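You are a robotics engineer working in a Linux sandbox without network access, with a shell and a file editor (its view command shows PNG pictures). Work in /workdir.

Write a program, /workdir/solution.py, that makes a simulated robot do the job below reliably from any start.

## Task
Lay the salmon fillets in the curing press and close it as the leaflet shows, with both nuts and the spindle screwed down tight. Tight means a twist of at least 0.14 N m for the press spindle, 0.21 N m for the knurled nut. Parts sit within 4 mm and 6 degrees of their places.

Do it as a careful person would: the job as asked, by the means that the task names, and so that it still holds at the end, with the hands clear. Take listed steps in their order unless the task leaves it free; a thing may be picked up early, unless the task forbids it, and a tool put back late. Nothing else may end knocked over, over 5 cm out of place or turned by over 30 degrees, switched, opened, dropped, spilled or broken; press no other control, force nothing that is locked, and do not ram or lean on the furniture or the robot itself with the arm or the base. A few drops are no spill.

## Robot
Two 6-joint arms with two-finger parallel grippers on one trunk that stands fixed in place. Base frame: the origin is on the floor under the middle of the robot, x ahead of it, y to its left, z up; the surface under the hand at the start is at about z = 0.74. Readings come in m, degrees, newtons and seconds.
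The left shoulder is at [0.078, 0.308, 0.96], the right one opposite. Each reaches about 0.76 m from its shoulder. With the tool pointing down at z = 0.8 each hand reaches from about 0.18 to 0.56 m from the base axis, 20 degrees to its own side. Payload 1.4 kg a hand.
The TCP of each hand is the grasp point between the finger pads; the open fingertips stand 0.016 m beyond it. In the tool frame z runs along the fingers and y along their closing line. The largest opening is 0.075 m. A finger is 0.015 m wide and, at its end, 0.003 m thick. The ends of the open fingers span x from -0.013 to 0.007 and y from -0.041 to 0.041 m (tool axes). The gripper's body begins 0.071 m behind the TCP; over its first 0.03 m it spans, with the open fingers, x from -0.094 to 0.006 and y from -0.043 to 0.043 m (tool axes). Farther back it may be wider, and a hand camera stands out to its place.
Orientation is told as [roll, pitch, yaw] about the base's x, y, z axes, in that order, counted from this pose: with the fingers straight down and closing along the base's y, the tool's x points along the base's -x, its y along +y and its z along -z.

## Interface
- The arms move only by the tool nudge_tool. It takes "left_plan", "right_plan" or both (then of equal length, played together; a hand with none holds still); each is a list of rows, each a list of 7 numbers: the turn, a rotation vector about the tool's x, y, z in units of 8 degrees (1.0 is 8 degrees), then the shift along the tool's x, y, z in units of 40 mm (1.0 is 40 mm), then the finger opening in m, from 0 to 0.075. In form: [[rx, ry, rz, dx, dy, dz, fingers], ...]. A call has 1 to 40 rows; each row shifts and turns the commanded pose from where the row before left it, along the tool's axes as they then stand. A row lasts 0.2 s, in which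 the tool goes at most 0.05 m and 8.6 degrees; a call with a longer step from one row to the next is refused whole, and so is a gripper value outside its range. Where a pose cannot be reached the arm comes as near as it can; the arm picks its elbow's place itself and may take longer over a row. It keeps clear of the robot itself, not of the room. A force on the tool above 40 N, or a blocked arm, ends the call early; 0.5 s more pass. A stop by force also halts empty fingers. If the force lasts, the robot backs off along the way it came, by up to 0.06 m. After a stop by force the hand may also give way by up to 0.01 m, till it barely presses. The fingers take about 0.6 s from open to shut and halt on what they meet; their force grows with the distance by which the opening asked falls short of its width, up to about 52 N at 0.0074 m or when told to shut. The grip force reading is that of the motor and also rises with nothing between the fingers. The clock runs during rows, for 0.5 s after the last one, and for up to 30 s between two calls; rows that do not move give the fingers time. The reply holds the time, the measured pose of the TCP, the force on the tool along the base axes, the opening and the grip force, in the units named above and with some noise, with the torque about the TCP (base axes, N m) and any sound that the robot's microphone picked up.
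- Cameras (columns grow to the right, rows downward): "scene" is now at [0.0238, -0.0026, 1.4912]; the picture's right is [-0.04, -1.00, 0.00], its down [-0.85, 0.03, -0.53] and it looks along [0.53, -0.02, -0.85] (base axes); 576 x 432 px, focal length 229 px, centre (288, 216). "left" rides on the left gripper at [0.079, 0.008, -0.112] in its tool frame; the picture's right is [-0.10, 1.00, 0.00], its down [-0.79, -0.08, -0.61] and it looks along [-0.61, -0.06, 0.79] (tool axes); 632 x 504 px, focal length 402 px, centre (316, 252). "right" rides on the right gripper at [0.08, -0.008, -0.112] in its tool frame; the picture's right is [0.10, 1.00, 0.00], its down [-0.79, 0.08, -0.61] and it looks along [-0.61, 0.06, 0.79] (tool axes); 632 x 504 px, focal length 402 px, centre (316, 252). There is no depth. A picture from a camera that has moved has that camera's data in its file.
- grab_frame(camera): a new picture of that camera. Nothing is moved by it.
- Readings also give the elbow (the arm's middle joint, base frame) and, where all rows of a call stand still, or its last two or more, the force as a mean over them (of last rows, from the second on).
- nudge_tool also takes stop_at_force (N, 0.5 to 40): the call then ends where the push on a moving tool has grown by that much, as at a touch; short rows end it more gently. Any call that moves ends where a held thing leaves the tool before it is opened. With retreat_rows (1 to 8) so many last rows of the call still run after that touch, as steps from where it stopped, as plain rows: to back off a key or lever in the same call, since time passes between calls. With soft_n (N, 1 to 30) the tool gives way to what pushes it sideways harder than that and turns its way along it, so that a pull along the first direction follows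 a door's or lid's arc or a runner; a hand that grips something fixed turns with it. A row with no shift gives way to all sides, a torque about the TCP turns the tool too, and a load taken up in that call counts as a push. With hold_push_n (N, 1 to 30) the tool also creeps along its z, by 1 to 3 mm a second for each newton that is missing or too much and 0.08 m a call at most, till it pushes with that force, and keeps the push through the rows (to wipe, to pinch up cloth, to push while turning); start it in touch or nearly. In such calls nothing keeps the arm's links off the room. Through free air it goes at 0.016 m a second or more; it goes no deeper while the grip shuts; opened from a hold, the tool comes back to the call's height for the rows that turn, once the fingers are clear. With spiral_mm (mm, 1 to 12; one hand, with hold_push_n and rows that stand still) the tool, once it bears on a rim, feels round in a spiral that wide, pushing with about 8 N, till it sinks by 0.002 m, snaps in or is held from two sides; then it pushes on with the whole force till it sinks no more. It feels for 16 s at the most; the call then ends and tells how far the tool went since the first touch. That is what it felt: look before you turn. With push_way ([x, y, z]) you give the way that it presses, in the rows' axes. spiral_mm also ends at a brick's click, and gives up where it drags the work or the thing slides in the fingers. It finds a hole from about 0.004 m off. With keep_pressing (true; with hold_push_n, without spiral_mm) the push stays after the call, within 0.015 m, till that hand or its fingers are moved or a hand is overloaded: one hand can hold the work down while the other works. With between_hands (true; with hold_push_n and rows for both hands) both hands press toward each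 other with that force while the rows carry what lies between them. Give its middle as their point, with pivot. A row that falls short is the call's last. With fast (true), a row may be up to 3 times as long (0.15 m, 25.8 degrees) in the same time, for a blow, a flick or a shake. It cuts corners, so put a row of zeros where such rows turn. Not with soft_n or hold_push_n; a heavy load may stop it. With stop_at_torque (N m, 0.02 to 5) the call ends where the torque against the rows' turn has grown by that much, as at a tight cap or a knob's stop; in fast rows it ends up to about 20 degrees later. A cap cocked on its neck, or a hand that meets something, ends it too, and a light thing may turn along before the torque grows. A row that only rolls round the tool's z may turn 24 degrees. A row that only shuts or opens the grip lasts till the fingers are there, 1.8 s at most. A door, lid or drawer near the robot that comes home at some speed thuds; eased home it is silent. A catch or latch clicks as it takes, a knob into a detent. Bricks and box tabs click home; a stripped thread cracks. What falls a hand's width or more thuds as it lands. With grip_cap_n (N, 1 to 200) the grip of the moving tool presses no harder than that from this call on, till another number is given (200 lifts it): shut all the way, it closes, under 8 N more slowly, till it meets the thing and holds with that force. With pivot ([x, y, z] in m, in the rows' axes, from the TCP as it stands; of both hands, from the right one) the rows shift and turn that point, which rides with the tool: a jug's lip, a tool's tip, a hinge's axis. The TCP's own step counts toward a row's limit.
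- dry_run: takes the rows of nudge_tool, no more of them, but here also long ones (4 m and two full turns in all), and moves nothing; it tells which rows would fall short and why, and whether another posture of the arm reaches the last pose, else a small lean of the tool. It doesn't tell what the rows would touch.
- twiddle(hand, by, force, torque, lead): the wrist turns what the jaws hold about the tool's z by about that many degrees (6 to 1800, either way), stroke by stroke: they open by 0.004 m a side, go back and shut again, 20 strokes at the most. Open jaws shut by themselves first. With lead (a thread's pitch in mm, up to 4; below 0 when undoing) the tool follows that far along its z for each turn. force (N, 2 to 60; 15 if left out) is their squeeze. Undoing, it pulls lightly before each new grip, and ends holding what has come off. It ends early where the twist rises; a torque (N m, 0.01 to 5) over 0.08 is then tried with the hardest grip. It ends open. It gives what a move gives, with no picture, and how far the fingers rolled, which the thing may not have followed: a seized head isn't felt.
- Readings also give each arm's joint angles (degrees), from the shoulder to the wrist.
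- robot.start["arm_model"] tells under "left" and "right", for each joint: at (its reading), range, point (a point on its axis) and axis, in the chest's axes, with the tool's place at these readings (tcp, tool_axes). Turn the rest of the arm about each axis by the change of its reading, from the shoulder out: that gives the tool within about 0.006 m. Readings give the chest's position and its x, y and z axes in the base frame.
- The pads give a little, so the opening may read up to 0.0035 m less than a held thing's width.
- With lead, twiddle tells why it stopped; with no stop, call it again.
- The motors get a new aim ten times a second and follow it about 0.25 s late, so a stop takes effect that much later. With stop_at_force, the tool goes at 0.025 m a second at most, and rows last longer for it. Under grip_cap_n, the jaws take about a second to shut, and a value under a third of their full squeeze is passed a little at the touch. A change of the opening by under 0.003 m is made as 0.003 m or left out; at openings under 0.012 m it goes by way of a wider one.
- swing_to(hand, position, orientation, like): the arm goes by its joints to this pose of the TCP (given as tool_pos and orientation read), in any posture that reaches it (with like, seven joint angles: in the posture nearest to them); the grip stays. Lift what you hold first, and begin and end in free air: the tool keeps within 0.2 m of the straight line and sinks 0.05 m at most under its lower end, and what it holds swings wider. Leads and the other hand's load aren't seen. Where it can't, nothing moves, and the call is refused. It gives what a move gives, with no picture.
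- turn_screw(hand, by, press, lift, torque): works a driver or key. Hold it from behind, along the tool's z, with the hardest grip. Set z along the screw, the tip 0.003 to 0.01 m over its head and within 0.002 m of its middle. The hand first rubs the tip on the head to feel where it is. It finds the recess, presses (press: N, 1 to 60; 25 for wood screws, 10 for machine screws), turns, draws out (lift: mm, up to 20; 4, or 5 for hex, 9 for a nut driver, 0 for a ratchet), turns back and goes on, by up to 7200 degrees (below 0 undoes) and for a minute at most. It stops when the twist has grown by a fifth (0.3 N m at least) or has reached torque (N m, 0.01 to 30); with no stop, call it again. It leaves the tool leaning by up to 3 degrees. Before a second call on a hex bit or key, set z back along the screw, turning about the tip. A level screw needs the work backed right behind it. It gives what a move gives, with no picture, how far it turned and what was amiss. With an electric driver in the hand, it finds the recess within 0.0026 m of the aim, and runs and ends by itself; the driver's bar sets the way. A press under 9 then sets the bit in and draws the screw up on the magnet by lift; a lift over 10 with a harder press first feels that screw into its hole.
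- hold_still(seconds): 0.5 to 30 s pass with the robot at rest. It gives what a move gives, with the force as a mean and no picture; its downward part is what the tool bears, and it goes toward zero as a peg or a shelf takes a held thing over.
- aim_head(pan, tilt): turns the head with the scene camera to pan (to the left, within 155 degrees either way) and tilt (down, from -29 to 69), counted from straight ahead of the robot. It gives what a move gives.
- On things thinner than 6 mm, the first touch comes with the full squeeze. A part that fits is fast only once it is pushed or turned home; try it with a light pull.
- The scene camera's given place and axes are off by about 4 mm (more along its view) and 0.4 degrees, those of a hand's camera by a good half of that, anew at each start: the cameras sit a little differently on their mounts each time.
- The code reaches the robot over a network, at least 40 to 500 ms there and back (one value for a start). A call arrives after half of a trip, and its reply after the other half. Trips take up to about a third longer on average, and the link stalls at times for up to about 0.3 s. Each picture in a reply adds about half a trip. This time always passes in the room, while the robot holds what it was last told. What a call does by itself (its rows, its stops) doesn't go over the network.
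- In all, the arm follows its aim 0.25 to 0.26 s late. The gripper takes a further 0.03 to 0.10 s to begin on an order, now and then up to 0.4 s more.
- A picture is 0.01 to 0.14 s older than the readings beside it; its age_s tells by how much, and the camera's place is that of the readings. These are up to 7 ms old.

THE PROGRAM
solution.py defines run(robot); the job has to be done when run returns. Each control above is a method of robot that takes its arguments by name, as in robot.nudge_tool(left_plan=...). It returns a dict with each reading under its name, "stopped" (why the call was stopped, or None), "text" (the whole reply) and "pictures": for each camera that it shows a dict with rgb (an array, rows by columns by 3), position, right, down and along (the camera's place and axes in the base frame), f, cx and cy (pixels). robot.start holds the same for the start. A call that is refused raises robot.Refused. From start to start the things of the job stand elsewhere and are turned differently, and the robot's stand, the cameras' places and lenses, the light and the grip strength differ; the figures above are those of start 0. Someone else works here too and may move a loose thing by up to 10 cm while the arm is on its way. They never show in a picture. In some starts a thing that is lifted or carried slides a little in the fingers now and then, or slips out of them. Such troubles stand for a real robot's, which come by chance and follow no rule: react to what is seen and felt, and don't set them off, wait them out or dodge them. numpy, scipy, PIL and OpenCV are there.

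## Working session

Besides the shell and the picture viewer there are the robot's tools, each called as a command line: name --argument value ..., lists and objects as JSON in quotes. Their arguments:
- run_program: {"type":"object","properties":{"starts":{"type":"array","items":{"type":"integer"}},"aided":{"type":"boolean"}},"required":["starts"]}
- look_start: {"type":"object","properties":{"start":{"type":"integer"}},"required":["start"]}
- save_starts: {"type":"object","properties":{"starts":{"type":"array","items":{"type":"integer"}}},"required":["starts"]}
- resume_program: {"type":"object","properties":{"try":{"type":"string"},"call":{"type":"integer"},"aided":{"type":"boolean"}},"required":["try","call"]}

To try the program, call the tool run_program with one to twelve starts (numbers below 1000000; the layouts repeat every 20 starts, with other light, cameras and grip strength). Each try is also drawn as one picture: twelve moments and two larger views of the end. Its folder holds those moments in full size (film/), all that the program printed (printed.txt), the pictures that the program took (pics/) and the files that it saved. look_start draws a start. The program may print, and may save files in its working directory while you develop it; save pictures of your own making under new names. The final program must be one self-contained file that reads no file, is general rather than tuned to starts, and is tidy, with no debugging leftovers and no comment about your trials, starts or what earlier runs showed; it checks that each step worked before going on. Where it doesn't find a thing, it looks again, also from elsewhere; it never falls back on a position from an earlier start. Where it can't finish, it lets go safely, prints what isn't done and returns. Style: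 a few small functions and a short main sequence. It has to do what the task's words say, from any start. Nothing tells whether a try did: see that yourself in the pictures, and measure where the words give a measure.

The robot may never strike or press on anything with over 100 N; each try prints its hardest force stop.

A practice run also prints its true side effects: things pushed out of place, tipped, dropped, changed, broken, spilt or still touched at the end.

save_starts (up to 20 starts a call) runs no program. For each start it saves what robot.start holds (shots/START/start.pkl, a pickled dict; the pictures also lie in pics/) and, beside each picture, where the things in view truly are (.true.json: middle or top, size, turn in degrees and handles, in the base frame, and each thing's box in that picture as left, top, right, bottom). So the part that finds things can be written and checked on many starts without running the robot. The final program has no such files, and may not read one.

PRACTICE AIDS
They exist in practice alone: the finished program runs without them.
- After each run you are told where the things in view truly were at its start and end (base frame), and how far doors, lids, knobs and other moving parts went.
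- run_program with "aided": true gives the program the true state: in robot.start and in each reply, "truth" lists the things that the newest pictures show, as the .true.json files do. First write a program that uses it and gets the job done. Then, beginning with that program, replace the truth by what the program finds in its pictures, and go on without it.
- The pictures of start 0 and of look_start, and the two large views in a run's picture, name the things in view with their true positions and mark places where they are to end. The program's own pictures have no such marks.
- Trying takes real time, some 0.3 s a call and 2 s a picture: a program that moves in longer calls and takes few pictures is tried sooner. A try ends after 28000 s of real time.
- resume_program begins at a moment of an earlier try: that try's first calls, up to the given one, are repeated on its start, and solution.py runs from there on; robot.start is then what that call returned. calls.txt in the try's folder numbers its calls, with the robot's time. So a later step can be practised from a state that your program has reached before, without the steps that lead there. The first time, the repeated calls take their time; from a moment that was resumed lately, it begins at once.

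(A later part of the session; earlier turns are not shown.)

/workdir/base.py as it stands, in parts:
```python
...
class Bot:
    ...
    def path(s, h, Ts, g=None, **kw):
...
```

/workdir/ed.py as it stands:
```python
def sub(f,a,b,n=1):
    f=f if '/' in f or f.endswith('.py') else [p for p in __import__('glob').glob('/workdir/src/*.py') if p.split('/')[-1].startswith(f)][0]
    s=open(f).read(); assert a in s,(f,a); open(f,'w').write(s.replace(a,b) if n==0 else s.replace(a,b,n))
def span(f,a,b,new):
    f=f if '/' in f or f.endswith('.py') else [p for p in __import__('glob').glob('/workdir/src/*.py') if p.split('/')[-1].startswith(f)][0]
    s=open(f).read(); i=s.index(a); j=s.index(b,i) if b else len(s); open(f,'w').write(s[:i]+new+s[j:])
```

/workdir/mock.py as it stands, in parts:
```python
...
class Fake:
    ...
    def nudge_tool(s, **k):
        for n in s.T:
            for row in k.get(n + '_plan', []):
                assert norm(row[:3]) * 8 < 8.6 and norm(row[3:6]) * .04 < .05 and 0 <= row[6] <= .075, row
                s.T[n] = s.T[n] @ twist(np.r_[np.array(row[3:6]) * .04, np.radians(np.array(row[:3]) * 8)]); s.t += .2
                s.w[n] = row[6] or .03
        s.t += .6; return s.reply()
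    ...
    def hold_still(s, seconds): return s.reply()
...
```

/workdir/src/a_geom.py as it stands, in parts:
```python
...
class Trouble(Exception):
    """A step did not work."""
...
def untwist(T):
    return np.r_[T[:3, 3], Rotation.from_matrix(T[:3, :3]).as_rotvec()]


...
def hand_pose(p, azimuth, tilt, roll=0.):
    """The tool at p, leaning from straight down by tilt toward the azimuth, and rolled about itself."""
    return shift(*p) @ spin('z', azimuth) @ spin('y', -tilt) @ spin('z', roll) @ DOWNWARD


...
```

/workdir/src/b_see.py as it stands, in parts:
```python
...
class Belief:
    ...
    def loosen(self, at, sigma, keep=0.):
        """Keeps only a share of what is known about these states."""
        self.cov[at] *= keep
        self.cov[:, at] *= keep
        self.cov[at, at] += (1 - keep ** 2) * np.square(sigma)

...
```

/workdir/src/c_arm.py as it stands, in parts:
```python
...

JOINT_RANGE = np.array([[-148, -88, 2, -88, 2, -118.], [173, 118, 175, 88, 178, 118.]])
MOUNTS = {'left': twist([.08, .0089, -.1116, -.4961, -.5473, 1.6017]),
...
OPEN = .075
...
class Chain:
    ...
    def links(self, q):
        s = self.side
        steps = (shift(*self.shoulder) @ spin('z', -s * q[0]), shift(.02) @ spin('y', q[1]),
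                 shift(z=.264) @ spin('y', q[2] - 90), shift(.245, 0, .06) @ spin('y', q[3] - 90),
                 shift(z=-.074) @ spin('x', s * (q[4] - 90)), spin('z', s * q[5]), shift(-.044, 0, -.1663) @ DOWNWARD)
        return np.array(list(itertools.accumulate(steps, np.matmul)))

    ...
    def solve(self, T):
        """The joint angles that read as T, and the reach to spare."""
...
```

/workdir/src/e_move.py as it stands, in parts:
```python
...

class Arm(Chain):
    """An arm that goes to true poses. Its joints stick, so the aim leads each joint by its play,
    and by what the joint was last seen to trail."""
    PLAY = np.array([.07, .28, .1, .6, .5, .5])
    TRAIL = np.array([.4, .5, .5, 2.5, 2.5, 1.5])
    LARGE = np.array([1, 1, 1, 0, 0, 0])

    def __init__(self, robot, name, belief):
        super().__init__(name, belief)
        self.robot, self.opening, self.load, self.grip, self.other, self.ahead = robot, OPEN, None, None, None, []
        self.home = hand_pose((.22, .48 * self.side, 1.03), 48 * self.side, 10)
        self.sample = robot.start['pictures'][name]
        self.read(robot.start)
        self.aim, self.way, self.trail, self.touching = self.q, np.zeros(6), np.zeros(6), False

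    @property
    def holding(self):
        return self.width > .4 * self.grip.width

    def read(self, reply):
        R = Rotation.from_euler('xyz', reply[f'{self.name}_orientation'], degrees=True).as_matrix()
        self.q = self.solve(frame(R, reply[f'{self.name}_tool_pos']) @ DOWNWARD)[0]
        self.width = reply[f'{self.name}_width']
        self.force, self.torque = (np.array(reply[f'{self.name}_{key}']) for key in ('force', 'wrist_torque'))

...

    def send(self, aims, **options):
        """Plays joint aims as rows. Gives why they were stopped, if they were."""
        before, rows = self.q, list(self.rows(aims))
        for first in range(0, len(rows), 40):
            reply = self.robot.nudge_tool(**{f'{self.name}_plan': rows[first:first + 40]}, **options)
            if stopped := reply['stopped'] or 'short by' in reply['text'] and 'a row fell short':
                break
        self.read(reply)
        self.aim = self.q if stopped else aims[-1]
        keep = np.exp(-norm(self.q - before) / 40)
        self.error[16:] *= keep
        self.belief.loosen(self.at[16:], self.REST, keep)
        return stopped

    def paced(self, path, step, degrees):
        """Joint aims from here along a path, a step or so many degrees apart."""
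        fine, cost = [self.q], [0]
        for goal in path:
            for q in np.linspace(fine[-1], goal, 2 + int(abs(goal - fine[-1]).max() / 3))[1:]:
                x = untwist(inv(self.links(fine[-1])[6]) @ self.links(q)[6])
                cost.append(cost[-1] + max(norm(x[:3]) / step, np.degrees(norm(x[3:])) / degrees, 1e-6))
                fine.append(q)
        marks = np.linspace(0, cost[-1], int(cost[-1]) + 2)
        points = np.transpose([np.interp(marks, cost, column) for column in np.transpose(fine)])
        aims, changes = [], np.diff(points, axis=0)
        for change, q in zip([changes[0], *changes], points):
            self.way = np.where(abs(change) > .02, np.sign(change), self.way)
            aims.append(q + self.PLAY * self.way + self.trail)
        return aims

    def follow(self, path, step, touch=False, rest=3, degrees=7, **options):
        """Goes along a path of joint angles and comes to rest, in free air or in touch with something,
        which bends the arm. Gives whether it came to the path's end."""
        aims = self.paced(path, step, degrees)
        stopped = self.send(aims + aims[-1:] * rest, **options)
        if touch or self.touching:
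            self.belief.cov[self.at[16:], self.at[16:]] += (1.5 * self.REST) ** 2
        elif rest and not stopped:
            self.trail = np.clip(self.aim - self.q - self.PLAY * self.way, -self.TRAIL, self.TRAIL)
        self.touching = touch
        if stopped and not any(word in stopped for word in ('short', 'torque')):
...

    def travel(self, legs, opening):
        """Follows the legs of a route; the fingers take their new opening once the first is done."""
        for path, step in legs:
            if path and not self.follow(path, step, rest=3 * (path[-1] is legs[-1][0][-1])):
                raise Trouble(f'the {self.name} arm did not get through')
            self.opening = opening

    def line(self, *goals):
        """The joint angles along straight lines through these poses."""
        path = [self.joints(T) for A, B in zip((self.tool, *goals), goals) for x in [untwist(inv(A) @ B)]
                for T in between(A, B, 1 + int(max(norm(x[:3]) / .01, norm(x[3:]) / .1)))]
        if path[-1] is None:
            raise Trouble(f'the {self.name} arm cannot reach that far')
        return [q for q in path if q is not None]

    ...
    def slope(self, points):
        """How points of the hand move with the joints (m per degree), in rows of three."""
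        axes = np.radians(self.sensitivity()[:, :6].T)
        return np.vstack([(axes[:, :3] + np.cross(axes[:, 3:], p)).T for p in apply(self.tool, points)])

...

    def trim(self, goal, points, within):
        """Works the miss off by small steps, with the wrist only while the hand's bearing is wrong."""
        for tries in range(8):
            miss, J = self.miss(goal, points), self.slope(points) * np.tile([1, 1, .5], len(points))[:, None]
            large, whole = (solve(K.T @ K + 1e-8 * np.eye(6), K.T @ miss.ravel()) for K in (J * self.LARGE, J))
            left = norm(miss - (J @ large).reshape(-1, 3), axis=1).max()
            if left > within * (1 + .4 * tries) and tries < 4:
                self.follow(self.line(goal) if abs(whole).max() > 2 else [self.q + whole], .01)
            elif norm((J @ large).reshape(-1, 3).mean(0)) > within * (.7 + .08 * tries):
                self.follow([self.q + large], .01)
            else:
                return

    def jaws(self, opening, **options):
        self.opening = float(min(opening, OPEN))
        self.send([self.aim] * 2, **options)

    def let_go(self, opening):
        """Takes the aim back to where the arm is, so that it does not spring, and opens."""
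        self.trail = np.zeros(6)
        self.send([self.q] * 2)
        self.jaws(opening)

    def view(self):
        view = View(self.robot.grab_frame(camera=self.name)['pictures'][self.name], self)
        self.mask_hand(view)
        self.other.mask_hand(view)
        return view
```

```bash
cd /workdir && cp -r src src_v4 && cat > /tmp/e1.py <<'E'
import sys; sys.path.insert(0,'/workdir')
from ed import *
span('e_', 'class Arm(Chain):', '    @property\n    def holding', '''class Arm(Chain):
    """An arm that goes to true poses. Its joints stick, so the aim leads each moving joint by its play.
    Rows give only changes, so where the aim stands is learnt from where the arm comes to rest."""
    PLAY = np.array([.06, .26, .15, .55, .48, .46])
    LARGE = np.array([1, 1, 1, 0, 0, 0])

    def __init__(self, robot, name, belief):
        super().__init__(name, belief)
        self.robot, self.opening, self.load, self.grip, self.other, self.ahead = robot, OPEN, None, None, None, []
        self.home = hand_pose((.22, .48 * self.side, 1.03), 48 * self.side, 10)
        self.sample = robot.start['pictures'][name]
        self.read(robot.start)
        self.aim, self.gain, self.touching = self.q, 1, False

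''')
span('e_', '    def send(self', '    def travel(self', '''    def send(self, aims, **options):
        """Plays joint aims as rows. Gives why they were stopped, if they were."""
        before, rows = self.q, list(self.rows(aims))
        for first in range(0, len(rows), 40):
            try:
                reply = self.robot.nudge_tool(**{f'{self.name}_plan': rows[first:first + 40]}, **options)
            except self.robot.Refused as refusal:
                reply = dict(self.robot.hold_still(seconds=.5), stopped=str(refusal))
            if stopped := reply['stopped'] or 'short by' in reply['text'] and 'a row fell short':
                break
        self.read(reply)
        self.aim, self.gain = (self.q, 1) if stopped else (aims[-1], self.gain)
        keep = np.exp(-norm(self.q - before) / 40)
        self.error[16:] *= keep
        self.belief.loosen(self.at[16:], self.REST, keep)
        return stopped

    def paced(self, path, step, degrees):
        """Joint aims from here along a path, a step or so many degrees apart."""
        fine, cost = [self.q], [0]
        for goal in path:
            for q in np.linspace(fine[-1], goal, 2 + int(abs(goal - fine[-1]).max() / 3))[1:]:
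                x = untwist(inv(self.links(fine[-1])[6]) @ self.links(q)[6])
                cost.append(cost[-1] + max(norm(x[:3]) / step, np.degrees(norm(x[3:])) / degrees, 1e-6))
                fine.append(q)
        marks = np.linspace(0, cost[-1], int(cost[-1]) + 2)[1:]
        aims, lead, last = [], np.zeros(6), self.q
        for q in np.transpose([np.interp(marks, cost, column) for column in np.transpose(fine)]):
            moved = abs(q - last) > .05
            lead, last = np.where(moved, np.sign(q - last) * self.PLAY, lead), np.where(moved, q, last)
            aims.append(q + lead)
        return aims

    def follow(self, path, step, touch=False, rest=3, degrees=7, **options):
        """Goes along a path of joint angles and comes to rest, in free air or in touch with something,
        which bends the arm."""
        aims = self.paced(path, step, degrees)
        stopped = self.send(aims + aims[-1:] * rest, **options)
        if touch or self.touching:
            self.belief.cov[self.at[16:], self.at[16:]] += (1.5 * self.REST) ** 2
        self.touching = touch
        if stopped:
            raise Trouble(f'the {self.name} arm was stopped: {stopped}')
        if rest and not touch:
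            lag = path[-1] - self.q
            self.aim = self.aim - lag + (1 - self.gain) * np.clip(lag, -self.PLAY - .2, self.PLAY + .2)
            self.gain = max(.15, self.gain / (1 + self.gain))

''')
sub('e_', '''            if path and not self.follow(path, step, rest=3 * (path[-1] is legs[-1][0][-1])):
                raise Trouble(f'the {self.name} arm did not get through')
''', '''            if path:
                self.follow(path, step, rest=3 * (path[-1] is legs[-1][0][-1]))
''')
span('e_', '    def trim(self', '    def jaws(self', '''    def trim(self, goal, points, within):
        """Works the miss off by small steps, with the wrist only while the hand's bearing is wrong."""
        for tries in range(4):
            miss, J = self.miss(goal, points), self.slope(points) * np.tile([1, 1, .5], len(points))[:, None]
            large, whole = (solve(K.T @ K + 1e-8 * np.eye(6), K.T @ miss.ravel()) for K in (J * self.LARGE, J))
            left = norm(miss - (J @ large).reshape(-1, 3), axis=1).max()
            if left > within * (1 + .5 * tries) and tries < 3:
                self.follow(self.line(goal) if abs(whole).max() > 2 else [self.q + whole], .01)
            elif norm((J @ large).reshape(-1, 3).mean(0)) > within * (.9 + .15 * tries):
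                self.follow([self.q + large], .01)
            else:
                return

''')
span('e_', '    def let_go(self', '    def view(self', '''    def let_go(self, opening):
        """Opens; in touch the aim is first taken back to where the arm is, so that it does not spring."""
        if self.touching:
            self.send([self.q] * 2)
        self.jaws(opening)

''')
sub('c_', '[173, 118, 175, 88, 178, 118.]', '[66, 118, 154, 88, 178, 118.]')
E
python3 /tmp/e1.py; grep -n "short by" runs/02[0-2]*/calls_full.txt | cut -c1-700 | head -5; grep -h "stopped" runs/02[0-2]*/log.txt | cut -c1-260 | grep -v "torque grew" | head
```

```text
runs/022_start4/calls_full.txt:544:    time: 516.1 | left_tool_pos: [0.3249, -0.1993, 0.7897] | left_orientation: [-13.4, -51.7, 16.6] | left_force: [-1.4, 7.9, 1.6] | left_wrist_torque: [0.11, -0.02, 0.0] | left_width: 0.0699 | left_grasp_force: 0.2 | left_joint angles: [72.1, 61.8, 0.0, 63.3, 32.5, 139.4, 71.8] | left_elbow: [0.137, 0.059, 1.0849] | left hand out of reach, approached as far as the arm can: row 2 (row 2: the arm would meet the robot's body; short by 0.004 m and 0.0 degrees) | right_tool_pos: [0.2261, -0.4705, 1.0287] | right_orientation: [-1.8, -9.4, -45.1] | right_force: [-1.4, 0.4, -2.2] | right_wrist_torque: [-0.01, -0.06, -0.04] | right_width: 0.0751 | right_grasp_force
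runs/022_start4/calls_full.txt:546:    time: 516.9 | left_tool_pos: [0.3249, -0.2006, 0.79] | left_orientation: [-13.7, -51.7, 16.9] | left_force: [-1.7, 7.1, 0.5] | left_wrist_torque: [0.07, -0.02, -0.01] | left_width: 0.0699 | left_grasp_force: 0.0 | left_joint angles: [72.2, 62.0, 0.0, 63.0, 32.5, 139.3, 71.9] | left_elbow: [0.1369, 0.0591, 1.0839] | left hand out of reach, approached as far as the arm can: row 1 (row 1: the arm would meet the robot's body; short by 0.005 m and 1.0 degrees) | right_tool_pos: [0.2261, -0.4705, 1.0287] | right_orientation: [-1.8, -9.4, -45.1] | right_force: [-0.2, 0.7, -2.4] | right_wrist_torque: [-0.03, -0.04, 0.0] | right_width: 0.0751 | right_grasp_force
runs/022_start4/calls_full.txt:548:    time: 517.9 | left_tool_pos: [0.3251, -0.202, 0.7908] | left_orientation: [-14.1, -51.7, 17.2] | left_force: [0.3, 1.6, 1.1] | left_wrist_torque: [0.06, -0.02, 0.01] | left_width: 0.0699 | left_grasp_force: 0.1 | left_joint angles: [72.2, 62.0, 0.0, 62.7, 32.5, 139.4, 71.9] | left_elbow: [0.1369, 0.0591, 1.0839] | left hand out of reach, approached as far as the arm can: row 1 (row 1: the arm would meet the robot's body; short by 0.004 m and 1.0 degrees) | right_tool_pos: [0.2261, -0.4705, 1.0287] | right_orientation: [-1.8, -9.4, -45.1] | right_force: [0.2, 1.0, -2.6] | right_wrist_torque: [-0.02, -0.08, -0.03] | right_width: 0.0751 | right_grasp_force
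runs/022_start4/calls_full.txt:550:    time: 518.7 | left_tool_pos: [0.325, -0.2015, 0.7905] | left_orientation: [-14.0, -51.7, 17.1] | left_force: [0.4, -1.9, -0.3] | left_wrist_torque: [0.05, -0.03, 0.01] | left_width: 0.0699 | left_grasp_force: 0.1 | left_joint angles: [72.2, 62.0, 0.0, 62.8, 32.5, 139.3, 71.9] | left_elbow: [0.138, 0.0591, 1.084] | left hand out of reach, approached as far as the arm can: row 1 (row 1: the arm would meet the robot's body; short by 0.004 m and 1.0 degrees) | right_tool_pos: [0.2261, -0.4705, 1.0287] | right_orientation: [-1.8, -9.4, -45.1] | right_force: [-1.0, 1.0, -1.7] | right_wrist_torque: [0.04, -0.05, -0.04] | right_width: 0.0751 | right_grasp_force
runs/022_start4/calls_full.txt:552:    time: 519.5 | left_tool_pos: [0.325, -0.2015, 0.7905] | left_orientation: [-14.0, -51.7, 17.1] | left_force: [0.1, -2.2, 0.9] | left_wrist_torque: [0.07, -0.02, 0.02] | left_width: 0.0699 | left_grasp_force: 0.0 | left_joint angles: [72.2, 62.0, 0.0, 62.8, 32.5, 139.3, 71.9] | left_elbow: [0.138, 0.0591, 1.084] | left hand out of reach, approached as far as the arm can: row 1 (row 1: the arm would meet the robot's body; short by 0.004 m and 1.0 degrees) | right_tool_pos: [0.2261, -0.4705, 1.0287] | right_orientation: [-1.8, -9.4, -45.1] | right_force: [-0.3, 1.5, -2.6] | right_wrist_torque: [-0.01, -0.06, 0.02] | right_width: 0.0751 | right_grasp_force:
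[ 55  109.2]    ! nudge_tool stopped in row 15 (right hand): the held thing left the tool; the commanded pose is now the measured one
[574 1035.8] SNAP stopped
[593 1091.8] SNAP stopped
[673 1316.5] SNAP stopped
[116  241.2]    ! nudge_tool stopped in row 5 (left hand): the force on the tool passed its limit at 47 N (the readings are from after the stop); the commanded pose is now the measured one
[116  241.2] PRINT drain rack: the left arm was stopped: stopped in row 5 (left hand): the force on the tool passed its limit at 47 N (the readings are from after the stop); the commanded pose is now the measured one
[709 1152.8] SNAP stopped
[789 1351.1] SNAP stopped
[808 1402.5] SNAP stopped
[827 1455.9] SNAP stopped
```

```bash
cd /workdir && cut -c1-200 runs/022_start8/log.txt | sed -n '1,400p' | grep -n -i "beam\|PRINT\|creep" | head -120
```

```text
12:[ 33   72.7] view l beam dist 0.28 az 162 el 42 2s
13:[ 35   79.3] look l 0.2s w74.9 beam 1.00 err[ 0.  1. -0.] tilt 0/0 | low:
14:[ 35   79.3] PULL beam [650.2 105.1 740. ] right catch [638.9 -17.6 775.1] q [ 23.7  64.1  69.6  -3.6  67.8 -61.7] legs [ 25.  -43.3] [50.  0.] 4s
15:[ 38   94.1] look r 0.2s w0.0 beam 0.94 err[ 0.  1. -0.] tilt 0/0 | low:
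17:[ 45  104.3] look r 0.2s w0.0 beam 0.94 err[ 0.  1. -0.] tilt 0/0 | low:
19:[ 56  124.2] view r beam dist 0.28 az -115 el 22 2s
20:[ 58  130.3] look r 0.2s w74.9 beam 0.91 err[ 2.  0. -0.] tilt 0/0 | low: spindl0.5
21:[ 58  130.3] TAKE beam [681.3  61.3 740.1] left  cost 5.8 tilt 50 swing 0 open 51 at [75. -0. 11.]
22:[ 62  142.4] look l 0.2s w51.1 beam 0.96 err[ 1.  0. -0.] tilt 0/0 | low: board0.5
24:[ 68  151.4] look l 0.2s w51.1 beam 0.93 err[ 1.  0. -0.] tilt 0/0 | low:
26:[ 75  161.4] look l 0.3s w37.4 beam 1.00 err[ 0.  1. -5.] tilt 4/2 inhand [-32.6   0.1  76.4] | low: board0.5
27:[ 79  168.8] look l 0.3s w37.4 beam 1.00 err[-0. -0. -6.] tilt 2/1 inhand [-32.6   0.2  76.4] off [ 3.4  4.3 46.2] turn 0.1 lean 1.7 | low:
28:[ 79  168.8] view r beam dist 0.28 az -128 el 31 3s
29:[ 81  176.3] look l 0.2s w37.4 beam 0.99 err[-0. -0. -5.] tilt 2/1 inhand [-32.7   0.2  76.4] off [ 3.4  4.1 46.4] turn 0.1 lean 1.6 | low:
30:[ 82  176.3] look r 0.3s w74.9 beam 0.95 err[ 0.  1. -1.] tilt 1/1 inhand [-36.2   0.8  73.3] off [ 3.8  3.4 51.1] turn 0.1 lean 1.0 | low:
32:[ 85  180.1] look l 0.3s w37.4 beam 0.97 err[ 1. -0. -5.] tilt 1/1 inhand [-32.6   1.6  76. ] off [ 1.8 -0.7 46.2] turn 0.3 lean 1.5 | low:
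33:[ 86  180.1] look r 0.3s w74.9 beam 0.97 err[ 0.  1. -1.] tilt 1/1 inhand [-35.    1.2  73.3] off [ 2.5 -0.4 49.8] turn -0.2 lean 0.9 | low:
35:[ 89  184.1] look l 0.3s w37.4 beam 0.88 err[ 1.  0. -4.] tilt 4/2 inhand [-32.1   1.5  75.4] off [ 0.9  1.1 39.5] turn 0.8 lean 4.4 | low:
36:[ 90  184.1] look r 0.3s w74.9 beam 0.98 err[ 1.  0. -1.] tilt 2/2 inhand [-34.8   1.4  73.6] off [ 0.6  1.2 42.7] turn 0.4 lean 2.1 | low:
38:[ 99  197.4] look l 0.3s w37.4 beam 0.90 err[ 1.  1. -4.] tilt 5/2 inhand [-32.2   1.6  75.4] off [ 0.   0.5 41.7] turn -0.1 lean 4.5 | low:
39:[100  197.4] look r 0.2s w74.9 beam 0.98 err[ 1.  1. -1.] tilt 2/2 inhand [-35.    1.3  74. ] off [-0.7  0.7 44.8] turn -0.5 lean 2.3 | low:
41:[109  210.6] look l 0.2s w37.4 beam 0.91 err[ 0.  1. -5.] tilt 5/3 inhand [-32.4   1.5  75.6] off [-1.1  1.9 40.1] turn 0.9 lean 4.7 | low:
42:[110  210.6] look r 0.2s w74.9 beam 0.95 err[ 1.  1. -2.] tilt 3/3 inhand [-35.1   1.7  74. ] off [-1.7  1.6 43.2] turn 0.8 lean 2.8 | low:
44:[115  217.5] look l 0.3s w37.4 beam 0.89 err[ 1.  1. -4.] tilt 4/2 inhand [-32.6   2.   75.7] off [-0.1  1.1 42. ] turn 0.3 lean 4.1 | low:
45:[116  217.5] look r 0.2s w74.9 beam 0.97 err[ 0. -0. -1.] tilt 2/2 inhand [-35.5   1.3  75.4] off [-1.6  1.7 44.4] turn -0.5 lean 1.8 | low:
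47:[118  222.5] creep [  0.   0. -10.] went [  0.8  -0.5 -11.1] F [-1.  -0.1 -4.5] -> [-4.6 -0.6 -2.2]
48:[119  222.5] look l 0.2s w37.4 beam 0.92 err[ 1. -1. -5.] tilt 4/3 inhand [-32.9   1.4  76.1] off [ 1.  -1.  32.3] turn 0.9 lean 4.3 | low:
49:[120  222.5] look r 0.3s w74.9 beam 0.98 err[ 1.  0. -1.] tilt 2/3 inhand [-35.5   1.2  73.8] off [ 1.3 -1.  35.9] turn 0.6 lean 2.4 | low:
50:[122  224.8] look l 0.3s w37.4 beam 0.93 err[ 1.  1. -4.] tilt 4/2 inhand [-32.6   1.6  75.7] off [ 0.3 -0.4 30.5] turn 0.7 lean 4.3 | low:
51:[123  224.8] look r 0.2s w74.9 beam 0.98 err[ 1.  0. -1.] tilt 2/2 inhand [-35.2   1.4  74.2] off [-0.2 -0.2 33.4] turn 0.3 lean 2.3 | low:
53:[127  233.1] creep [  0.   0. -10.] went [-0.1 -0.4 -8.1] F [2.  0.9 0.7] -> [2.  3.9 1.9]
54:[128  233.1] look l 0.2s w37.4 beam 0.91 err[ 1.  1. -4.] tilt 4/2 inhand [-32.6   1.7  75.6] off [ 0.2 -0.6 24.4] turn 0.5 lean 4.3 | low:
55:[129  233.1] look r 0.2s w74.9 beam 0.97 err[ 1.  1. -1.] tilt 2/2 inhand [-35.1   1.6  74.1] off [ 0.  -0.6 27.4] turn 0.3 lean 2.4 | low:
56:[134  241.4] look r 0.3s w74.9 beam 0.94 err[ 4.  3. -6.] tilt 1/0 off [ 1.4 -4.7 14. ] turn 0.6 lean 1.5 | low:
57:[135  246.4] view l beam dist 0.28 az 121 el 22 2s
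58:[137  251.1] look l 0.3s w74.5 beam 0.99 err[ 1. -2. -1.] tilt 1/0 off [-2.7 -0.9 18.7] turn -0.3 lean 0.7 | low:
59:[137  251.1] PRINT press beam: the press beam has moved
60:[137  251.1] view l beam dist 0.28 az 155 el 42 2s
61:[139  256.6] look l 0.2s w74.5 beam 1.00 err[ 0. -0. -0.] tilt 0/0 off [-1.3 -0.  19.3] turn -0.1 lean 0.4 | low: spindl0.5
62:[139  256.6] NOT SEATED beam [-1.3 -0.  19.3] turn -0.1 lean 0.4
63:[139  256.6] TAKE beam [509.2  91.8 887.7] left  cost 0.6 tilt 20 swing 0 open 60 at [ 0.  0. 11.]
64:[141  260.4] look l 0.2s w59.5 beam 0.97 err[-0. -0. -0.] tilt 0/0 off [-1.3  0.3 19.6] turn -0.1 lean 0.4 | low:
66:[149  272.6] look l 0.3s w59.5 beam 0.95 err[-0. -0. -0.] tilt 0/0 off [-1.2  0.4 19.7] turn -0.1 lean 0.4 | low:
68:[153  277.8] look l 0.2s w37.8 beam 0.97 err[ 0.  0. -0.] tilt 2/2 inhand [ 5.5  0.1 21.4] off [ 2.9  6.  51.7] turn -0.0 lean 1.5 | low:
69:[157  281.9] look l 0.2s w37.8 beam 0.95 err[-0.  1.  1.] tilt 0/0 inhand [ 5.7 -0.  21. ] off [-0.9 -1.7 50.8] turn 0.0 lean 0.4 | low:
70:[157  281.9] view r beam dist 0.34 az -139 el 22 1s
71:[159  288.0] look l 0.2s w37.8 beam 0.96 err[-0.  1.  1.] tilt 0/0 inhand [ 5.9 -0.1 20.8] off [-0.8 -1.8 50.8] turn 0.0 lean 0.4 | low:
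72:[160  288.0] look r 0.2s w74.9 beam 0.98 err[-0.  1.  1.] tilt 0/0 inhand [ 5.5 -0.2 21.3] off [-1.4 -1.7 50.3] turn 0.0 lean 0.2 | low:
74:[163  292.0] look l 0.2s w37.8 beam 0.96 err[-0. -1. -1.] tilt 3/3 inhand [ 5.5 -0.1 21.4] off [ 3.5  5.4 42.2] turn 0.2 lean 2.9 | low:
75:[164  292.0] look r 0.2s w74.9 beam 0.98 err[-0. -1. -0.] tilt 3/3 inhand [ 5.7 -0.1 21.1] off [ 4.   5.1 42.8] turn 0.1 lean 3.0 | low:
77:[171  302.0] look l 0.2s w37.8 beam 0.95 err[-1.  1.  2.] tilt 2/1 inhand [ 7.  -0.  22.9] off [ 0.4 -0.2 41.7] turn 0.2 lean 1.7 | low:
78:[172  302.0] look r 0.2s w74.9 beam 0.97 err[-1.  0.  1.] tilt 1/1 inhand [ 6.6 -0.  23.6] off [-0.4  0.  40.7] turn 0.3 lean 1.4 | low:
80:[181  315.2] look l 0.2s w37.8 beam 0.98 err[-1.  0.  1.] tilt 2/2 inhand [ 6.7  0.  24.3] off [ 1.9  4.7 41.9] turn 0.7 lean 2.2 | low:
81:[182  315.2] look r 0.2s w74.9 beam 0.99 err[-1.  0.  1.] tilt 2/2 inhand [ 6.5  0.  24.5] off [ 1.6  4.8 41.4] turn 0.8 lean 2.1 | low:
83:[191  328.4] look l 0.2s w37.8 beam 0.96 err[-1.  1.  1.] tilt 0/1 inhand [ 5.9  0.  24.9] off [-0.1  2.6 40.6] turn 0.2 lean 0.4 | low:
84:[192  328.4] look r 0.2s w74.9 beam 0.97 err[-1.  0.  1.] tilt 0/1 inhand [ 5.8  0.1 25.1] off [-0.4  2.6 40.5] turn 0.2 lean 0.5 | low:
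85:[192  328.4] PRINT press beam: the left arm cannot reach that far
87:[197  342.3] look l 0.2s w37.8 beam 0.96 err[-2. -1. -0.] tilt 0/0 inhand [ 5.8  0.1 25.3] | low:
88:[201  349.2] view l beam dist 0.28 az 173 el 22 2s
89:[203  353.5] look l 0.3s w74.5 beam 0.92 err[-2.  0. -1.] tilt 0/0 | low:
90:[203  353.5] TAKE beam [512.1 537.7 739.5] left  cost 1.1 tilt 20 swing 0 open 51 at [ 0.  0. 11.]
91:[205  356.4] look l 0.2s w50.8 beam 0.98 err[-2.  0. -1.] tilt 0/0 | low:
93:[209  362.2] look l 0.1s w50.8 beam 0.97 err[-2.  0. -1.] tilt 0/0 | low:
95:[216  372.1] look l 0.2s w37.8 beam 0.95 err[-2. -0.  0.] tilt 2/2 inhand [ 2.2  0.2 19.5] | low:
96:[220  379.3] look l 0.2s w37.8 beam 0.96 err[-0. -0.  1.] tilt 1/0 inhand [ 3.4  0.2 21.1] off [-3.2 -1.6 49.1] turn -0.5 lean 0.5 | low:
97:[220  379.3] view r beam dist 0.34 az -139 el 22 1s
98:[222  385.7] look l 0.2s w37.8 beam 0.94 err[-0. -0.  1.] tilt 1/0 inhand [ 3.6  0.2 21.5] off [-3.3 -1.8 48.6] turn -0.4 lean 0.7 | low:
99:[223  385.7] look r 0.2s w74.9 beam 0.99 err[-0. -0.  1.] tilt 1/0 inhand [ 3.4  0.2 21.7] off [-3.5 -1.7 48.4] turn -0.5 lean 0.6 | low:
101:[226  389.4] look l 0.2s w37.8 beam 0.97 err[-0.  0. -0.] tilt 1/1 inhand [ 3.5  0.2 21.7] off [-0.7  1.1 53.4] turn -0.3 lean 1.0 | low:
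102:[227  389.4] look r 0.2s w74.9 beam 0.98 err[-0.  0. -0.] tilt 1/1 inhand [ 3.3  0.2 21.7] off [-1.   1.  53.7] turn -0.4 lean 0.9 | low:
104:[230  393.6] look l 0.2s w37.8 beam 0.97 err[-0. -0. -0.] tilt 3/3 inhand [ 3.3  0.2 21.8] off [ 4.3  3.3 44.3] turn 0.9 lean 2.7 | low:
105:[231  393.6] look r 0.2s w74.9 beam 0.98 err[-0.  0. -0.] tilt 3/3 inhand [ 3.6  0.2 21.6] off [ 4.8  3.3 44.7] turn 0.9 lean 2.7 | low:
107:[240  406.8] look l 0.2s w37.8 beam 0.98 err[-0. -0.  1.] tilt 2/2 inhand [ 3.5  0.2 21.7] off [ 1.2  4.2 42.6] turn -0.6 lean 2.1 | low:
108:[241  406.8] look r 0.2s w74.9 beam 0.99 err[-0. -1.  1.] tilt 2/2 inhand [ 3.4  0.1 21.8] off [ 1.   4.3 42.4] turn -0.6 lean 2.1 | low:
110:[250  420.0] look l 0.2s w37.8 beam 0.96 err[-0.  1. -0.] tilt 1/1 inhand [ 3.2  0.1 21.9] off [-1.3 -0.6 49.5] turn -0.5 lean 1.1 | low:
111:[251  420.0] look r 0.2s w74.9 beam 0.97 err[-0.  0. -0.] tilt 1/1 inhand [ 3.2  0.2 21.8] off [-1.4 -0.7 49.8] turn -0.5 lean 1.2 | low:
113:[260  433.3] look l 0.3s w37.8 beam 0.94 err[-1. -1.  1.] tilt 1/2 inhand [ 2.8  0.2 22.2] off [-0.8  3.  36.3] turn -0.5 lean 1.3 | low:
114:[261  433.3] look r 0.2s w74.9 beam 0.99 err[-1. -1.  1.] tilt 1/2 inhand [ 2.9  0.1 22.1] off [-0.6  3.  36.4] turn -0.6 lean 1.4 | low:
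115:[261  433.3] PRINT press beam: the left arm cannot reach that far
117:[266  447.7] look l 0.2s w37.8 beam 0.97 err[-2. -1. -1.] tilt 1/1 inhand [ 2.8  0.2 22.2] | low:
118:[270  455.3] view l beam dist 0.28 az 173 el 22 2s
119:[272  459.7] look l 0.2s w74.9 beam 0.99 err[-1. -0. -1.] tilt 0/0 | low:
120:[272  459.7] TAKE beam [511.3 537.6 739.3] left  cost 1.1 tilt 20 swing 0 open 51 at [ 0.  0. 11.]
121:[274  462.6] look l 0.2s w50.8 beam 0.98 err[-2. -0. -1.] tilt 0/0 | low:
123:[280  471.5] look l 0.2s w50.8 beam 0.97 err[-2. -0. -1.] tilt 0/0 | low:
125:[286  479.9] look l 0.2s w37.8 beam 0.94 err[-2. -0. -0.] tilt 2/2 inhand [ 3.6  0.1 18.9] | low:
126:[290  487.2] look l 0.2s w37.8 beam 0.95 err[-0. -1. -0.] tilt 0/0 inhand [ 3.7  0.1 18.8] off [-0.5 -0.7 49.7] turn -0.1 lean 0.4 | low:
127:[290  487.2] view r beam dist 0.34 az -139 el 22 2s
128:[292  493.5] look l 0.2s w37.8 beam 0.95 err[-0. -0. -0.] tilt 0/1 inhand [ 3.8  0.1 18.7] off [-0.5 -0.8 49.7] turn -0.1 lean 0.4 | low:
129:[293  493.5] look r 0.2s w74.9 beam 0.99 err[-0. -0. -0.] tilt 1/1 inhand [ 3.9  0.2 18.6] off [-0.3 -0.8 49.8] turn -0.1 lean 0.6 | low:
130:[295  495.8] look l 0.2s w37.8 beam 0.94 err[-1. -1. -1.] tilt 3/3 inhand [ 3.9  0.1 18.6] off [ 3.7  4.9 42.2] turn 0.4 lean 3.2 | low:
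131:[296  495.8] look r 0.2s w74.9 beam 0.95 err[-1. -1. -0.] tilt 3/3 inhand [ 4.1  0.2 18.3] off [ 4.1  4.7 42.7] turn 0.4 lean 3.2 | low:
133:[305  509.2] look l 0.2s w37.8 beam 0.95 err[-0.  0.  1.] tilt 1/2 inhand [ 3.9  0.2 18.6] off [-0.6  0.2 45.4] turn 0.1 lean 1.3 | low:
134:[306  509.2] look r 0.2s w74.9 beam 0.98 err[-0. -0.  0.] tilt 1/2 inhand [ 3.8  0.2 18.7] off [-0.8  0.4 45. ] turn 0.1 lean 1.3 | low:
136:[315  522.4] look l 0.2s w37.8 beam 0.95 err[-0.  0.  0.] tilt 2/2 inhand [ 3.7  0.2 18.7] off [-1.6  1.2 42.2] turn -0.1 lean 1.8 | low:
137:[316  522.4] look r 0.2s w74.9 beam 0.98 err[-0.  0.  0.] tilt 2/2 inhand [ 3.8  0.2 18.7] off [-1.4  1.2 42.2] turn -0.2 lean 1.8 | low:
139:[325  535.6] look l 0.2s w37.8 beam 0.96 err[-0.  0. -0.] tilt 1/1 inhand [ 3.7  0.1 18.7] off [-0.6  1.1 42.5] turn -0.1 lean 1.1 | low:
140:[326  535.6] look r 0.2s w74.9 beam 0.97 err[ 0. -0.  0.] tilt 1/1 inhand [ 3.6  0.2 18.7] off [-0.8  1.  42.9] turn -0.1 lean 1.3 | low:
142:[333  548.3] creep [  0.   0. -10.] went [ -0.2  -0.2 -12.2] F [-9.2  2.6 -4.2] -> [-6.6  3.1 -3.6]
143:[334  548.3] look l 0.2s w37.8 beam 0.94 err[-1. -0.  1.] tilt 2/2 inhand [ 3.5  0.2 18.8] off [ 0.2 -0.1 32.5] turn 0.1 lean 2.1 | low:
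144:[335  548.3] look r 0.2s w74.9 beam 0.98 err[-1. -0.  1.] tilt 2/2 inhand [ 3.6  0.2 18.7] off [ 0.3 -0.2 32.6] turn 0.0 lean 2.1 | low:
145:[337  550.5] look l 0.2s w37.8 beam 0.96 err[-0. -0.  1.] tilt 2/2 inhand [ 3.6  0.2 18.8] off [-0.7 -0.6 32.3] turn -0.2 lean 2.2 | low:
146:[338  550.5] look r 0.2s w74.9 beam 0.97 err[-0. -0.  0.] tilt 2/2 inhand [ 3.6  0.2 18.8] off [-0.8 -0.6 32.3] turn -0.2 lean 2.2 | low:
148:[347  563.9] look l 0.2s w37.8 beam 0.95 err[-0. -0. -0.] tilt 2/2 inhand [ 3.6  0.2 18.8] off [-0.8 -0.9 38.6] turn 0.0 lean 1.9 | low:
149:[348  563.9] look r 0.2s w74.9 beam 0.98 err[-0. -0.  0.] tilt 2/2 inhand [ 3.5  0.2 18.7] off [-0.9 -1.  38.9] turn -0.0 lean 2.0 | low:
152:[357  577.1] look l 0.2s w37.8 beam 0.88 err[ 0. -0.  0.] tilt 1/1 inhand [ 3.3  0.2 18.9] off [-0.1  1.  33.9] turn -0.1 lean 0.6 | low:
153:[358  577.1] look r 0.2s w74.9 beam 0.98 err[ 0. -0. -0.] tilt 1/1 inhand [ 3.3  0.2 19. ] off [-0.1  1.  33.7] turn -0.0 lean 0.5 | low:
155:[367  590.3] look l 0.2s w37.8 beam 0.89 err[ 1. -0. -0.] tilt 1/1 inhand [ 3.1  0.2 19.1] off [-0.3 -0.6 34.6] turn 0.2 lean 0.9 | low:
156:[368  590.3] look r 0.2s w74.9 beam 0.98 err[ 1. -0.  0.] tilt 1/1 inhand [ 3.2  0.2 18.9] off [ 0.  -0.7 35. ] turn 0.1 lean 1.0 | low:
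158:[376  604.7] creep [  0.   0. -10.] went [ -0.6   0.1 -13.7] F [ 2.2 -0.8 -1.7] -> [ 9.8 -3.5  0.1]
159:[377  604.7] look l 0.2s w37.8 beam 0.89 err[ 0. -0.  0.] tilt 3/3 inhand [ 3.1  0.2 19.1] off [ 0.1  1.  18.3] turn 0.1 lean 3.0 | low:
160:[378  604.7] look r 0.2s w74.9 beam 0.96 err[ 0. -0.  1.] tilt 3/3 inhand [ 3.2  0.1 19. ] off [ 0.3  0.9 18.5] turn -0.0 lean 3.2 | low:
161:[383  611.9] look r 0.2s w74.9 beam 0.98 err[ 0.  1. -0.] tilt 0/0 off [-0.5 -0.5 -0.3] turn -0.4 lean 0.3 | low:
162:[384  616.5] view l beam dist 0.28 az 120 el 22 3s
163:[386  621.7] look l 0.2s w74.9 beam 0.98 err[0. 0. 0.] tilt 0/0 off [-0.7 -0.1 -0.1] turn -0.3 lean 0.2 | low:
164:[386  621.7] SEATED beam [-0.7 -0.1 -0.1] turn -0.3 lean 0.2
165:[387  623.1] SNAP 6 press beam
166:[387  623.1] SEATED beam [-0.7 -0.1 -0.1] turn -0.3 lean 0.2
195:[450  715.6] creep [  0.   0. -10.] went [  1.3  -2.6 -13.2] F [ 0.8  0.3 -3.2] -> [-2.7  1.4 -1.5]
230:[529  835.0] creep [  0.   0. -10.] went [ -0.9  -0.8 -10.9] F [-1.4  0.   0.3] -> [-8.9  1.3 -1.6]
```

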